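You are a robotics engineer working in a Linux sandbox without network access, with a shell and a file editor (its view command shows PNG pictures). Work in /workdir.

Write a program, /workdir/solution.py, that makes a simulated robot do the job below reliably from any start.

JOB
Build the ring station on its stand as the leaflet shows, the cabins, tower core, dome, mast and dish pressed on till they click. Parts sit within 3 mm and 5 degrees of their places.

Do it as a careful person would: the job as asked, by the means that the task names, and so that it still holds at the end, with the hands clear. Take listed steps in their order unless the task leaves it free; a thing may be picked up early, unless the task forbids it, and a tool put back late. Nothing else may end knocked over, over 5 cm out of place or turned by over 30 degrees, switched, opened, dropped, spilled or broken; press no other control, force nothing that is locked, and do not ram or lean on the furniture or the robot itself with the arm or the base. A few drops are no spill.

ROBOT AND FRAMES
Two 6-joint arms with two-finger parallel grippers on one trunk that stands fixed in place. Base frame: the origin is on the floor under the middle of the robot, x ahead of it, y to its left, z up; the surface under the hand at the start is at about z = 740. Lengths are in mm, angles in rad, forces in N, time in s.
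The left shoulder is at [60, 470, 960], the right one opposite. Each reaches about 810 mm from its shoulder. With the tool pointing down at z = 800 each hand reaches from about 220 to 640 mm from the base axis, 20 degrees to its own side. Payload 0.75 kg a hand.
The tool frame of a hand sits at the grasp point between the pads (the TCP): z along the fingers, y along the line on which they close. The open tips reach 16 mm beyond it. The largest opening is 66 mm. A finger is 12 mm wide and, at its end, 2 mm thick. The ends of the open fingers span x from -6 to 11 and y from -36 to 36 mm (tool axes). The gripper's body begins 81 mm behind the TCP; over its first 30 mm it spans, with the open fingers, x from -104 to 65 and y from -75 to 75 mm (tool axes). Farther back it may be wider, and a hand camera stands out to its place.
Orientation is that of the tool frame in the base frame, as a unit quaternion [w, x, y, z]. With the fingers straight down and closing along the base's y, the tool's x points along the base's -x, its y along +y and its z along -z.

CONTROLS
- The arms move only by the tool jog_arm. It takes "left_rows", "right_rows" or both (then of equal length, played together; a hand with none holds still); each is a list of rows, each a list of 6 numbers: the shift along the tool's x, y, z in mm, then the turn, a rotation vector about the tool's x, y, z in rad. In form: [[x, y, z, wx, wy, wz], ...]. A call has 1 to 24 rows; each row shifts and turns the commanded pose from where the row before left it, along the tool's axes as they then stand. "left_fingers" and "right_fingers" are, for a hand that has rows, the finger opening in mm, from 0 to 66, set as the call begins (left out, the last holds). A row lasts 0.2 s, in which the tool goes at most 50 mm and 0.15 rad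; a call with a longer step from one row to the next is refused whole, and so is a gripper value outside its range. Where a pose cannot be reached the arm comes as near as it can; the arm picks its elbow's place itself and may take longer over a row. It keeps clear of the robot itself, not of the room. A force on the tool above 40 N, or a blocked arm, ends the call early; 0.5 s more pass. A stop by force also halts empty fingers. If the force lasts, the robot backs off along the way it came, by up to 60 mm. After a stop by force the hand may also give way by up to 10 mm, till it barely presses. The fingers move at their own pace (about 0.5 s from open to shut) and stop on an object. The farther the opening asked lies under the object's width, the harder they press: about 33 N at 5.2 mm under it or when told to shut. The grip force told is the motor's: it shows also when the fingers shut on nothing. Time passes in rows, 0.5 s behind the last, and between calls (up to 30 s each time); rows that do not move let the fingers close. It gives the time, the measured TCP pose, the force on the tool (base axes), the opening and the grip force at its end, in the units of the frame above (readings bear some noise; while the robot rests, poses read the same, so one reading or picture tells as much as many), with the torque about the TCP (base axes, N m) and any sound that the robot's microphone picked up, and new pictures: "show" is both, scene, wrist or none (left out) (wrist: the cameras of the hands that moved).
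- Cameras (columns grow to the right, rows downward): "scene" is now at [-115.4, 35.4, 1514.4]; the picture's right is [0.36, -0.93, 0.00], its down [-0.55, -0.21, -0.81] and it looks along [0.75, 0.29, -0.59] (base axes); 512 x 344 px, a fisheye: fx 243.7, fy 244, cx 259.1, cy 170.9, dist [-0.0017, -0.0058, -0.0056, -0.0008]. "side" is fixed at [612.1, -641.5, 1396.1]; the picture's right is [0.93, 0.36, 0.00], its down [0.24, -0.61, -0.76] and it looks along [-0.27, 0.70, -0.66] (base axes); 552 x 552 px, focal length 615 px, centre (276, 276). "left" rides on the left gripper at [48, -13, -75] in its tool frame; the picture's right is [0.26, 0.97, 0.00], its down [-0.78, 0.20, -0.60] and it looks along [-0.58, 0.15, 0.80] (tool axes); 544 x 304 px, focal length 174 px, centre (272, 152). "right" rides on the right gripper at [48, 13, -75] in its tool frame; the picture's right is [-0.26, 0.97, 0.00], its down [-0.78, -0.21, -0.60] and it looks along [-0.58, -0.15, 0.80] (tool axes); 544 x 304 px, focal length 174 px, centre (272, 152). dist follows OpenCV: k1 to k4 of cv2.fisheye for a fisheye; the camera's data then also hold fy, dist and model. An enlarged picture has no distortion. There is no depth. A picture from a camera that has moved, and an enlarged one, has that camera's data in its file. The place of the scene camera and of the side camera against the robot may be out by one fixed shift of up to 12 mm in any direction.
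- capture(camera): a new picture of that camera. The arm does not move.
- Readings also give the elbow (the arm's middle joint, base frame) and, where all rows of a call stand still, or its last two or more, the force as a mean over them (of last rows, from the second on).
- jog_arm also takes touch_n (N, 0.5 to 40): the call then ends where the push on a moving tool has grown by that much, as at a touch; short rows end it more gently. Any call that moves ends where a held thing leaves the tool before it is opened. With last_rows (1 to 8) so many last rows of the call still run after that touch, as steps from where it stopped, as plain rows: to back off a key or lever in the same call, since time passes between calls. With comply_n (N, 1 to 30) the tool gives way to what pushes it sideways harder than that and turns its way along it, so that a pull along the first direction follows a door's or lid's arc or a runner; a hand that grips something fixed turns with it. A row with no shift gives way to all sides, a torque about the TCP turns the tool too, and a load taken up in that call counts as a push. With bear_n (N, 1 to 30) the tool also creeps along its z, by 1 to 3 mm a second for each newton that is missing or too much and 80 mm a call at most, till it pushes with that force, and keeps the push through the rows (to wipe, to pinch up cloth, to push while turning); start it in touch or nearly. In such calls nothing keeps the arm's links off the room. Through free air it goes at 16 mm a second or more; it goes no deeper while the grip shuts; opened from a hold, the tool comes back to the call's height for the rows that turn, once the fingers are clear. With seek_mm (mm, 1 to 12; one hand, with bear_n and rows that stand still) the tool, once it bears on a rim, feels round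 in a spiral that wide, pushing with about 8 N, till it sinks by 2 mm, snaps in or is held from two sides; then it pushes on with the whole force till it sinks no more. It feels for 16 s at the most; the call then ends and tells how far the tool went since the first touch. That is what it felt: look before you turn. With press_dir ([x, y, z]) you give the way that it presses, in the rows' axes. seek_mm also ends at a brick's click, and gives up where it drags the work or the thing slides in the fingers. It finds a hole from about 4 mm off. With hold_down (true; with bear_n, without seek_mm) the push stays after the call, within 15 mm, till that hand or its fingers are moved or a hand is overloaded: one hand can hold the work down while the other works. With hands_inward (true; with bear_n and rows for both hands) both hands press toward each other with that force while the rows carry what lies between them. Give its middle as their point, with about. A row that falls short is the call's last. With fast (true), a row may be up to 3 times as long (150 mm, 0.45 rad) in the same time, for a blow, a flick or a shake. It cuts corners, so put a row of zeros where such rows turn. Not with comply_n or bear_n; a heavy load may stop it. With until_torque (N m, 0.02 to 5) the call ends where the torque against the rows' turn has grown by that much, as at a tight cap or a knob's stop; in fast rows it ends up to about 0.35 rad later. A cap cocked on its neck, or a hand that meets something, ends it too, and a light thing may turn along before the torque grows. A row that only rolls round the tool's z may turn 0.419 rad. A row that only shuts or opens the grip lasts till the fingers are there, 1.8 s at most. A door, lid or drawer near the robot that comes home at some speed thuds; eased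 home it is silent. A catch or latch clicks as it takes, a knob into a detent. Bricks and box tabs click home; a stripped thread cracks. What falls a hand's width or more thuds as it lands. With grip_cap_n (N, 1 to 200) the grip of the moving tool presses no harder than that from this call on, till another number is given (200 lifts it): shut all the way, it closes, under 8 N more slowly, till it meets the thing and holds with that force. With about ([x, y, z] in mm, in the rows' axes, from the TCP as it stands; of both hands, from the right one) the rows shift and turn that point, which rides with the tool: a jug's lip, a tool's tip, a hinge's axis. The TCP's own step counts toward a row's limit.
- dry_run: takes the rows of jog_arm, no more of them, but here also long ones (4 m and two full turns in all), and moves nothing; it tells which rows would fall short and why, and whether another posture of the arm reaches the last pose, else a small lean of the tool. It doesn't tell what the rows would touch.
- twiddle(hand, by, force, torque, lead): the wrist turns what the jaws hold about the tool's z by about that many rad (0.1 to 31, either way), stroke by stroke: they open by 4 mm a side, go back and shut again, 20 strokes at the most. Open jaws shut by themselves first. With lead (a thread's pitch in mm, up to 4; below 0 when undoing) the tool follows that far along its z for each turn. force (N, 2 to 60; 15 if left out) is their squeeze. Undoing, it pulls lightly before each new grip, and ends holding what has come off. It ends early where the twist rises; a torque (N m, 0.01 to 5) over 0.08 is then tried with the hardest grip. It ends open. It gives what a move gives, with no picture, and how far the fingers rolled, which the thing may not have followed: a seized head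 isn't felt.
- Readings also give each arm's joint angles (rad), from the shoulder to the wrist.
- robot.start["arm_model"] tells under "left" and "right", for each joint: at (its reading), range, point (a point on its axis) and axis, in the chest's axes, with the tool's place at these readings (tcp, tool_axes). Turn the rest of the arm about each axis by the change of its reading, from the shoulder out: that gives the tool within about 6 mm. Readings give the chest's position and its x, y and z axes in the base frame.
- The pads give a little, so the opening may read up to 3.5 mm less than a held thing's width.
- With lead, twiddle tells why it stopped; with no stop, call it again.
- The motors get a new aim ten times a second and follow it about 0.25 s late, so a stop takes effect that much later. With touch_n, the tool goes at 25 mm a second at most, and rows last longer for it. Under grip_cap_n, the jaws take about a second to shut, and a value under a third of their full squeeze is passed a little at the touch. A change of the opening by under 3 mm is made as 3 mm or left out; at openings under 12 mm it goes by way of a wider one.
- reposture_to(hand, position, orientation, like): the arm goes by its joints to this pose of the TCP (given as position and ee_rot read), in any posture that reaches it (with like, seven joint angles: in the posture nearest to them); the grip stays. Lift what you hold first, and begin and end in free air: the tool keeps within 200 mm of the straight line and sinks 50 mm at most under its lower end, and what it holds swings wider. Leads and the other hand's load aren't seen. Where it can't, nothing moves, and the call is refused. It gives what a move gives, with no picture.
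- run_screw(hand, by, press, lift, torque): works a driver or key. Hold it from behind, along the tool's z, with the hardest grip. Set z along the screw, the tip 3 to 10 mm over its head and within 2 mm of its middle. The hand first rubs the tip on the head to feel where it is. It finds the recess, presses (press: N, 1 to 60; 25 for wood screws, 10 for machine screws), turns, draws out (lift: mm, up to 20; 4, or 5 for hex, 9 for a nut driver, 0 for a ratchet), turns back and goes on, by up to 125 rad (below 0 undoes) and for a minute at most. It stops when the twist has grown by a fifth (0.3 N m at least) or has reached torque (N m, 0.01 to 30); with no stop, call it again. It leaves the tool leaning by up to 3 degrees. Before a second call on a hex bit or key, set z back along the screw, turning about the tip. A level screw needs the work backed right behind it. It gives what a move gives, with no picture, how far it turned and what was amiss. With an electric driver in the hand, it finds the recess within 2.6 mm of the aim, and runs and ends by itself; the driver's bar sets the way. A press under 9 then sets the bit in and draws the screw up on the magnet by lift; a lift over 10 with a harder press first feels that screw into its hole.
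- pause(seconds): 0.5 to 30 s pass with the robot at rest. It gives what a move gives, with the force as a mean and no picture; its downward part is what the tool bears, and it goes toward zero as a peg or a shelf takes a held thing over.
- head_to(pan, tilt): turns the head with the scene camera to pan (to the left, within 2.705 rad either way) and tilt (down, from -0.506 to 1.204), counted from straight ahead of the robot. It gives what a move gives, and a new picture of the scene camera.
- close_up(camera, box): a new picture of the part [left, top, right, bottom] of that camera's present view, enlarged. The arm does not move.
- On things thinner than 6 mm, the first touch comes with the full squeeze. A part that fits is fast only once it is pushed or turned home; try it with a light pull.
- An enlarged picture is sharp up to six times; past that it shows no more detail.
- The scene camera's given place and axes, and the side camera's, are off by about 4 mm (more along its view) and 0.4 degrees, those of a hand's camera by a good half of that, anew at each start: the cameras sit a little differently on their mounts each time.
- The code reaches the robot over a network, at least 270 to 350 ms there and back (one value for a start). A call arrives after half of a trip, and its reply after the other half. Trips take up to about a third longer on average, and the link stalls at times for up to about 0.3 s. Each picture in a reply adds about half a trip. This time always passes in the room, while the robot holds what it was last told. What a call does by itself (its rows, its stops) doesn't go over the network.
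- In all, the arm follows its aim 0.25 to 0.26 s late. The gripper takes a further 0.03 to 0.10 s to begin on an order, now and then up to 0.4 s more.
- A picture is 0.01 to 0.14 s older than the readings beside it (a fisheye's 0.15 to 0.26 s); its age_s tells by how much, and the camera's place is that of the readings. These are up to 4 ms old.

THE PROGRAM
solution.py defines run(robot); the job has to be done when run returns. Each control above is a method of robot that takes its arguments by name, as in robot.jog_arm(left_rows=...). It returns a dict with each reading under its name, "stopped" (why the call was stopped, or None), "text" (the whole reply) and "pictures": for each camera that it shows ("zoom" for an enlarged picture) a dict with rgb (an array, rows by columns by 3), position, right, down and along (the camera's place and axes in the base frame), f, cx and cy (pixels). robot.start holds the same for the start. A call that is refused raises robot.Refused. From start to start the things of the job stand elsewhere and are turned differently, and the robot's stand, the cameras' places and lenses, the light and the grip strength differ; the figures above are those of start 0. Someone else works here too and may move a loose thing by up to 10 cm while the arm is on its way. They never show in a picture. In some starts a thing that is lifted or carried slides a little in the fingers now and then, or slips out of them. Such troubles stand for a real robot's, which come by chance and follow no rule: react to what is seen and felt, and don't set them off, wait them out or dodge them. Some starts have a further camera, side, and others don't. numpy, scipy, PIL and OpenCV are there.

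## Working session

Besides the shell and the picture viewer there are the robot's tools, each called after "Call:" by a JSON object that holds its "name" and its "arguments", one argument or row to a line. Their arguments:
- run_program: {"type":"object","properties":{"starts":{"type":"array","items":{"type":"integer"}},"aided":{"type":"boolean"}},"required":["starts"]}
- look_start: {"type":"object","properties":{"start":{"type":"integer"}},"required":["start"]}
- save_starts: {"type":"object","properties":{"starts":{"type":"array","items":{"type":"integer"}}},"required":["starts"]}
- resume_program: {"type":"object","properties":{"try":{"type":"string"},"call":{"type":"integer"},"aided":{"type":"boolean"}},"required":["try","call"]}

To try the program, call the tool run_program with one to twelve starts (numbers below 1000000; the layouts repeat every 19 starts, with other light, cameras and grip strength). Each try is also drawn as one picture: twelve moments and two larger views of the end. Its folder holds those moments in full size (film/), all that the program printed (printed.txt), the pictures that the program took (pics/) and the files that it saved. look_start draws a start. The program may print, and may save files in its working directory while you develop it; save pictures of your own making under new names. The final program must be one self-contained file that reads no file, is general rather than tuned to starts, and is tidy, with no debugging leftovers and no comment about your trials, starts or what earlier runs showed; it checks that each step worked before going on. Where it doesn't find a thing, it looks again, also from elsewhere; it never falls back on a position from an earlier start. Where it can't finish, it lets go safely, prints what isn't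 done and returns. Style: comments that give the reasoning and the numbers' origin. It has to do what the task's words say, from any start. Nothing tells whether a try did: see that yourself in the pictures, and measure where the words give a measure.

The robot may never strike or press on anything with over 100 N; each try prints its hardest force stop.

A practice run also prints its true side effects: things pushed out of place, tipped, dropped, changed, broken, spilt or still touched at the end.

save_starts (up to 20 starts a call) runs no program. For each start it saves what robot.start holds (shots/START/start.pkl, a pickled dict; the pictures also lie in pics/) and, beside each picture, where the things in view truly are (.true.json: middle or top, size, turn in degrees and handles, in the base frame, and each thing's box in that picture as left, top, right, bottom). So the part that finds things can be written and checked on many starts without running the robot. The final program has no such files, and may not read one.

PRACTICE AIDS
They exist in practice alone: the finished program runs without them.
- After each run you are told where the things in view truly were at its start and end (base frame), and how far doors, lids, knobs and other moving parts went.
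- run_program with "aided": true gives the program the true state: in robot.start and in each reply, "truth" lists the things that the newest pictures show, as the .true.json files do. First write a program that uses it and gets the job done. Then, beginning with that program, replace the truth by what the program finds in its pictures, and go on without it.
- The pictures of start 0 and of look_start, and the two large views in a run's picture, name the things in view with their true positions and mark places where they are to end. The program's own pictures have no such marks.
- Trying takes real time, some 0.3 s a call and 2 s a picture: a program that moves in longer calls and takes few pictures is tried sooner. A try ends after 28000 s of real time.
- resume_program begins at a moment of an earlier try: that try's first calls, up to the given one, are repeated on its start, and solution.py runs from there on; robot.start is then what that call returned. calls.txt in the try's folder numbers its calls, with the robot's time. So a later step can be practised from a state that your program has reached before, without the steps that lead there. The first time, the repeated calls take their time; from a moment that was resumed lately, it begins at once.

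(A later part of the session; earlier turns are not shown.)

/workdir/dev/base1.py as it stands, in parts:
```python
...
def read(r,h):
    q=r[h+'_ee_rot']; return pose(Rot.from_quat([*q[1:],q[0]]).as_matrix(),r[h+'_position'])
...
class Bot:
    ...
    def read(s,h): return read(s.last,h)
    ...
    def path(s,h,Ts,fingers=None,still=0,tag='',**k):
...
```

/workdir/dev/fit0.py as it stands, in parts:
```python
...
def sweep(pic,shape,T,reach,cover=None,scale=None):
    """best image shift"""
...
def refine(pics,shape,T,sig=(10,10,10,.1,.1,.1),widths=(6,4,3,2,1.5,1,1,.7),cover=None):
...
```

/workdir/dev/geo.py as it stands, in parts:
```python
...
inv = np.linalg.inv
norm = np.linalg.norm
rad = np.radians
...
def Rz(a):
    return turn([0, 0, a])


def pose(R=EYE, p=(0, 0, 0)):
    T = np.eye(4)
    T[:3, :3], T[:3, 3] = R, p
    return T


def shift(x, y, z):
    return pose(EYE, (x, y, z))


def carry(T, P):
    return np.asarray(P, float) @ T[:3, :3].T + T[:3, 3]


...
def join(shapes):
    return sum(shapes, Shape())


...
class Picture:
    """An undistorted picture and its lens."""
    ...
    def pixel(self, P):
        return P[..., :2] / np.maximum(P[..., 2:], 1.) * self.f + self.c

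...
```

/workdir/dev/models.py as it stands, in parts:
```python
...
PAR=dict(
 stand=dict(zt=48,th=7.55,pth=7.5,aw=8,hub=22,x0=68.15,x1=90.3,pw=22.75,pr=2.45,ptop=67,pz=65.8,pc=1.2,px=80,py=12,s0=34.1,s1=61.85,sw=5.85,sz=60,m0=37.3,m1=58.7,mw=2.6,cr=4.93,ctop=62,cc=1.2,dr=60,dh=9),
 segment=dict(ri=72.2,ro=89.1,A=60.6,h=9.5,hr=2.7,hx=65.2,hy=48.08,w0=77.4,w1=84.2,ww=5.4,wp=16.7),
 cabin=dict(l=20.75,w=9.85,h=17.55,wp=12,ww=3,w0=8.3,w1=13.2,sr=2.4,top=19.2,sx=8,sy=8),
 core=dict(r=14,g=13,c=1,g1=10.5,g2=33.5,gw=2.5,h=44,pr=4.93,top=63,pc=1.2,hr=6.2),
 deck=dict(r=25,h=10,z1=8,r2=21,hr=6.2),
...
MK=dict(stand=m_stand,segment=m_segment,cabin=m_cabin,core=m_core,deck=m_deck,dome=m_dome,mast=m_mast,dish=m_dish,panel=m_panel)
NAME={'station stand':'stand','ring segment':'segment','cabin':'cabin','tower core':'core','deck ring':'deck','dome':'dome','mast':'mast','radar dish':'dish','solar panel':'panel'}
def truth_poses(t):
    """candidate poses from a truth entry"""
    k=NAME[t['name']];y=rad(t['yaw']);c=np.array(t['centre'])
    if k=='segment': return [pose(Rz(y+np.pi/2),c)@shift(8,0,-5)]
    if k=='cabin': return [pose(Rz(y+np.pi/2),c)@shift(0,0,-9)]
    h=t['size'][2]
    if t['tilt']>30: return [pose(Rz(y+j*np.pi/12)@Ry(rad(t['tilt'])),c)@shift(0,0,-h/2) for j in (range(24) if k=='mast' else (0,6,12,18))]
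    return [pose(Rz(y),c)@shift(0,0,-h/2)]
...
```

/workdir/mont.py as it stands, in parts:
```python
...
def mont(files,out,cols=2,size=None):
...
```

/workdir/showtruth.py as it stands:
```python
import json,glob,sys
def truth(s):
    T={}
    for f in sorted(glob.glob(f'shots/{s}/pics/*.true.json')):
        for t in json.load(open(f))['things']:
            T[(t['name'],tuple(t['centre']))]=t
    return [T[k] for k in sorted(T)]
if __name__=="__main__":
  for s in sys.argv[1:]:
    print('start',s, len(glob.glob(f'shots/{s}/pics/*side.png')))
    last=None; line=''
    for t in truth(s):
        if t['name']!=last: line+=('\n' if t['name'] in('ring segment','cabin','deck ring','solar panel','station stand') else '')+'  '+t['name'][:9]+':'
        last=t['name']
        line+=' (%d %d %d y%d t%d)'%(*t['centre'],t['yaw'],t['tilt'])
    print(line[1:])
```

View /tmp/m.png

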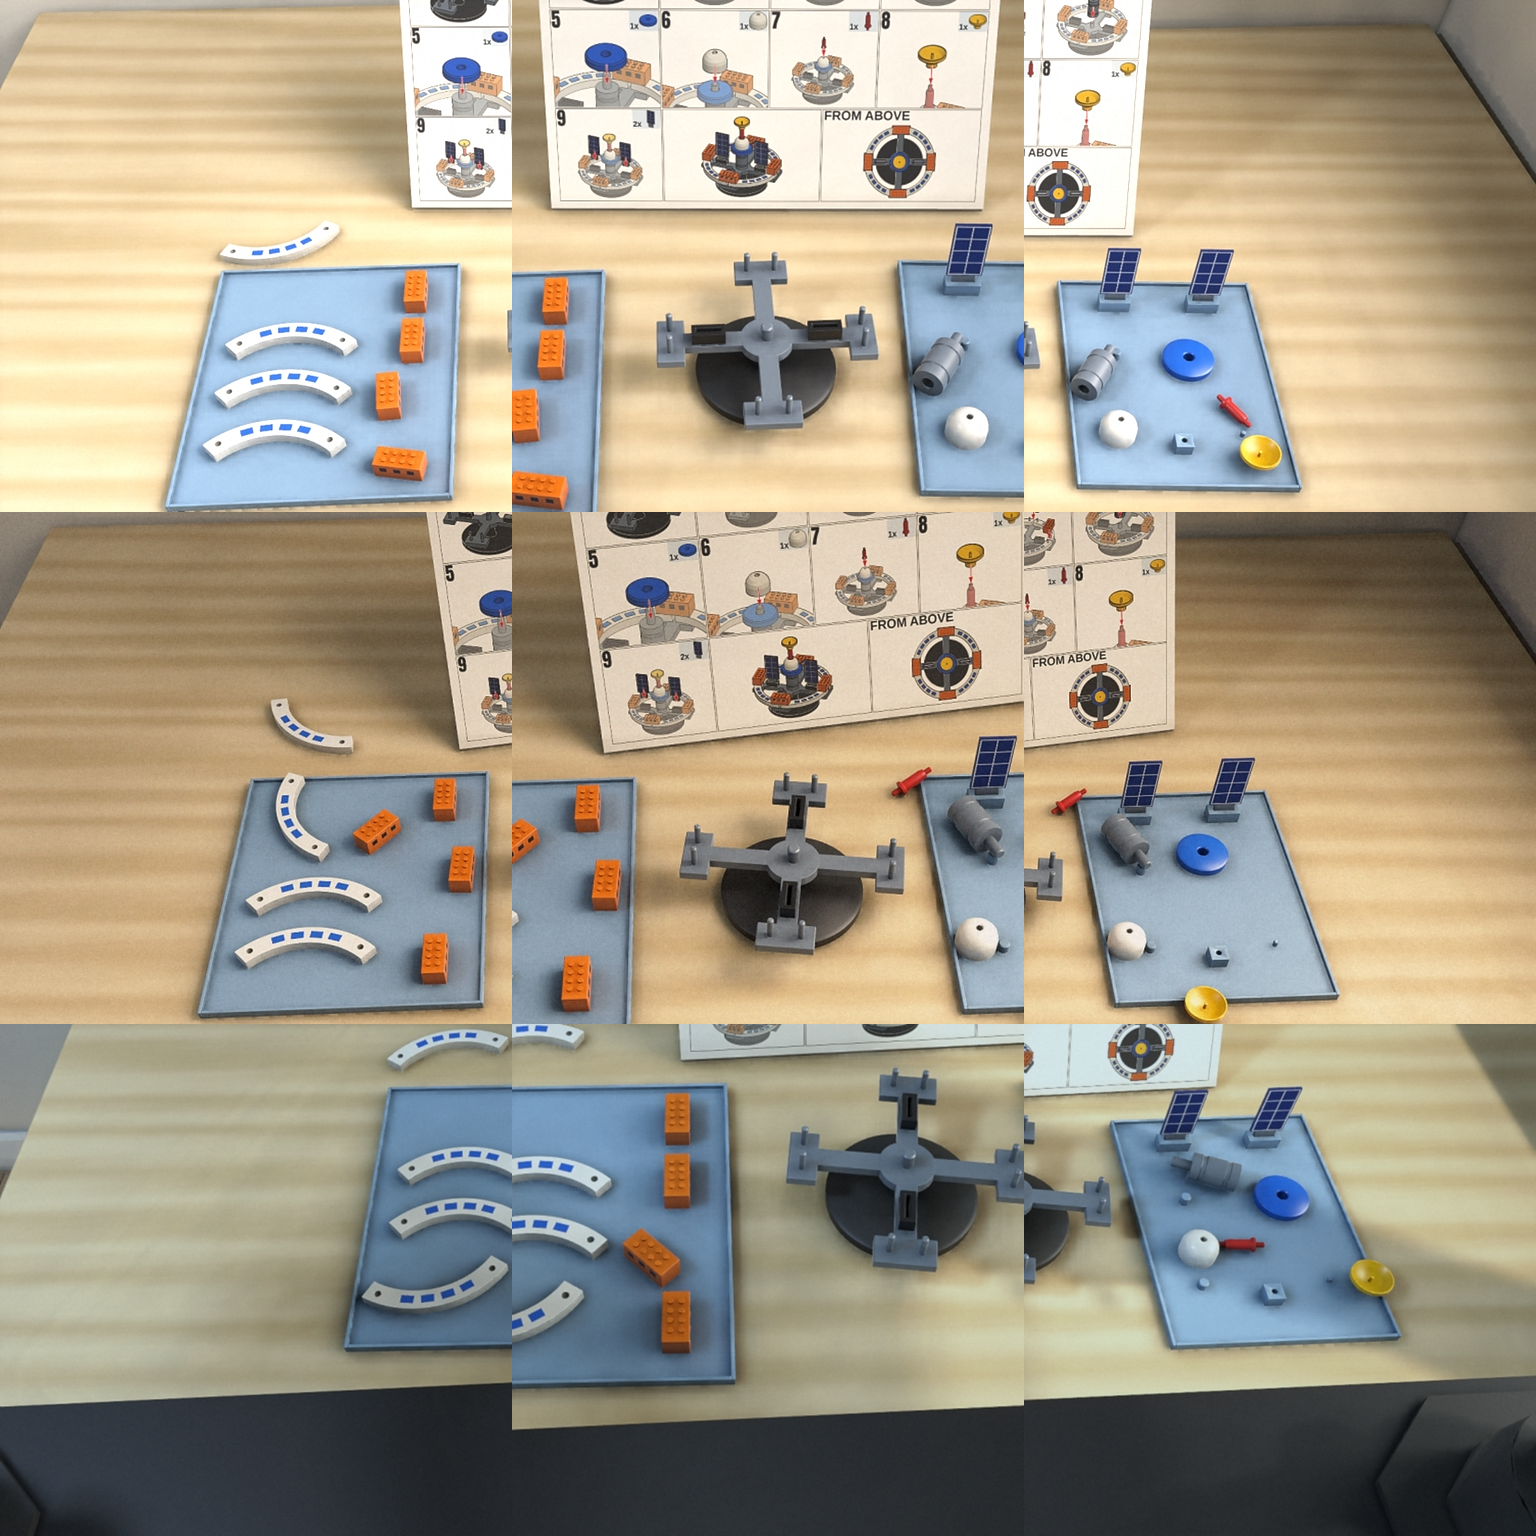

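```bash
cd /workdir/dev; cat > col.py <<'EOF'
import sys,pickle; sys.path.insert(0,'/workdir')
from models import *; from fit0 import *
import showtruth,os
os.chdir('/workdir')
np.set_printoptions(precision=2,suppress=True,linewidth=200)
SH={k:MK[k](PAR[k]) for k in MK}
def mask(pic,shape,T):
    m=np.zeros((pic.h,pic.w),np.uint8)
    for t in pic.pixel(carry(T,shape.tris)): cv2.fillConvexPoly(m,np.round(t*8).astype(np.int32),1,shift=3)
    return m
def chroma(rgb):
    L=np.log(rgb.astype(np.float32)+8);return np.stack([L[...,0]-L[...,2],L[...,1]-(L[...,0]+L[...,2])/2,L.mean(-1)],-1)
for st in range(10):
    L=pickle.load(open(f'runs/007_start{st}/log.pkl','rb'));pics=[Picture(e['pics']['zoom']) for e in L if e['tag']=='survey']
    res={};TT=showtruth.truth(st)
    t=[t for t in TT if t['name']=='station stand'][0];W=pose(Rz(rad(t['yaw'])),[*t['centre'][:2],740])
    p=pics[1];s,T=sweep(p,SH['stand'],inv(p.read)@W,60);T,q,_=refine([p],SH['stand'],T,sig=(20,20,20,.003,.003,.05));off=(W@inv(T))[:3,3]-p.read[:3,3]
    for t in TT:
        k=NAME[t['name']];best=(0,)
        for W in (truth_poses(t) if k!='stand' else [pose(Rz(rad(t['yaw'])),[*t['centre'][:2],740])]):
            p=min(pics,key=lambda p:norm(p.pixel(carry(inv(p.read),W[:3,3]))-256))
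            s,T=sweep(p,SH[k],inv(shift(*off)@p.read)@W,12)
            if s>best[0]: best=(s,T,p)
        if best[0]==0: continue
        _,T,p=best;m=cv2.erode(mask(p,SH[k],T),np.ones((3,3)))>0
        res.setdefault(k,[]).append(np.median(chroma(p.rgb)[m],0))
    C=chroma(pics[0].rgb);seg=[t for t in TT if t['name']=='ring segment'][0]
    print(st,'off',off,'|'.join('%s %.2f %.2f %.1f'%(k[:3],*np.median(v,0)) for k,v in res.items()))
EOF
python3 col.py; python3 - <<'EOF'
import json;d=json.load(open('/workdir/shots/0/pics/000_side.true.json'));print({k:v for k,v in d.items() if k!='things'});print(d['things'][0]);print({t['name']:t['size'] for t in d['things']})
EOF
```

```text
0 off [ 2.58 -1.5  -4.55] cab 1.56 0.14 4.6|dec -1.25 0.07 4.8|dom 0.05 0.02 5.5|mas 0.96 -0.45 4.4|dis 1.33 0.46 4.9|seg 0.08 0.02 5.2|pan -0.61 -0.16 4.3|sta 0.05 0.01 4.6|cor -0.01 0.01 5.0
1 off [ 3.51 -5.77 -6.48] cab 1.47 0.11 4.7|dec -1.33 0.00 4.8|dom 0.03 0.01 5.4|mas 1.17 -0.52 4.5|dis 1.53 0.52 4.8|seg 0.00 0.00 5.5|pan -0.57 -0.16 4.3|sta -0.06 -0.01 4.6|cor -0.13 -0.01 4.9
2 off [ 1.84 -9.04 -2.12] cab 1.30 0.16 4.9|dec -1.34 0.02 4.9|dom 0.00 0.00 5.6|mas 0.35 -0.32 4.6|dis 0.93 0.38 5.1|seg -0.00 0.00 5.5|pan -0.53 -0.15 4.4|sta -0.06 -0.01 4.7|cor -0.13 -0.01 5.2
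3 off [-3.31 -0.76  6.12] cab 1.71 0.15 4.5|dec -1.27 -0.03 4.6|dom 0.08 -0.00 5.2|mas 0.89 -0.44 4.4|dis 1.57 0.50 4.7|seg 0.06 -0.01 5.4|pan -0.45 -0.15 4.1|sta 0.00 -0.02 4.4|cor -0.09 -0.02 4.8
4 off [ 2.   -1.74 -5.16] cab 1.43 0.18 4.5|dec -1.48 0.02 4.6|dom -0.13 0.03 5.2|mas 0.08 -0.16 4.2|dis 1.39 0.55 4.5|seg -0.08 0.03 5.1|pan -0.57 -0.11 4.2|sta -0.21 0.01 4.4|cor -0.45 0.03 4.4
5 off [ 5.76 -4.16 -6.29] cab 1.58 0.15 4.6|dec -1.34 -0.02 4.7|dom -0.01 0.00 5.4|mas 1.10 -0.49 4.5|dis 1.35 0.45 4.8|seg -0.01 -0.00 5.4|pan -0.61 -0.15 4.1|sta -0.10 -0.01 4.5|cor -0.20 -0.01 4.8
6 off [ 1.11 -2.38 -4.99] cab 1.41 0.08 4.6|dec -1.39 -0.01 4.6|dom 0.00 -0.01 5.4|mas 1.13 -0.48 4.5|dis 1.48 0.51 4.8|seg -0.03 -0.01 5.5|pan -0.52 -0.15 4.3|sta -0.12 -0.02 4.5|cor -0.19 -0.02 4.8
7 off [  7.41  -1.16 -10.06] cab 1.68 0.18 4.5|dec -1.26 0.02 4.7|dom 0.09 0.01 5.4|mas 1.35 -0.51 4.4|dis 1.27 0.42 5.0|seg 0.09 0.01 5.4|pan -0.49 -0.15 4.1|sta 0.04 -0.00 4.5|cor -0.15 0.00 4.6
8 off [ 1.81  3.32 -2.82] cab 1.52 0.12 4.3|dec -1.43 0.00 4.5|dom -0.04 0.01 5.2|mas 0.82 -0.43 4.4|dis 1.56 0.57 4.6|seg -0.04 0.01 5.2|pan -0.78 -0.15 3.8|sta -0.15 -0.00 4.2|cor -0.22 -0.00 4.7
9 off [ 1.76  7.08 -0.55] cab 1.52 0.12 4.6|dec -1.34 0.01 4.7|dom 0.03 0.02 5.4|mas 0.81 -0.42 4.6|dis 1.44 0.49 4.8|seg 0.01 0.01 5.5|pan -0.70 -0.16 4.1|sta -0.08 0.01 4.5|cor -0.24 0.01 4.9
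{'time_s': 0.0}
{'name': 'station stand', 'centre': [431.0, -8.0, 773.0], 'size': [182.0, 182.0, 67.0], 'yaw': 87.0, 'tilt': 0, 'foot_top_z': [740.0, 807.0], 'box': [251, 251, 380, 348]}
{'station stand': [182.0, 182.0, 67.0], 'ring segment': [113.0, 32.0, 10.0], 'cabin': [20.0, 42.0, 18.0], 'deck ring': [50.0, 50.0, 10.0], 'solar panel': [32.0, 3.0, 76.0], 'tower core': [28.0, 28.0, 63.0], 'dome': [34.0, 34.0, 23.0], 'mast': [14.0, 14.0, 42.0], 'radar dish': [36.0, 36.0, 18.0]}
```

```bash
cd /workdir; python3 - <<'EOF'
import pickle,mont
L=pickle.load(open('runs/005_start4/log.pkl','rb'))
Z=[e for e in L if 'zoom' in e['pics']]
print(len(Z),[e['tag'] for e in Z])
ims=[e['pics']['zoom']['rgb'][...,::-1] for e in Z[::max(1,len(Z)//15)][:15]]
mont.mont(ims,'/tmp/m.png',3)
EOF
```

```text
31 ['deck ring', 'deck ring', 'solar panel', 'solar panel', 'tower core', 'tower core', 'dome', 'dome', 'mast', 'mast', 'radar dish', 'radar dish', 'station stand', 'station stand', 'station stand', 'station stand', 'station stand', 'station stand', 'station stand', 'station stand', 'station stand', 'station stand', 'station stand', 'station stand', 'station stand', 'station stand', 'cabin', 'ring segment', 'ring segment', 'cabin', 'cabin']
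```

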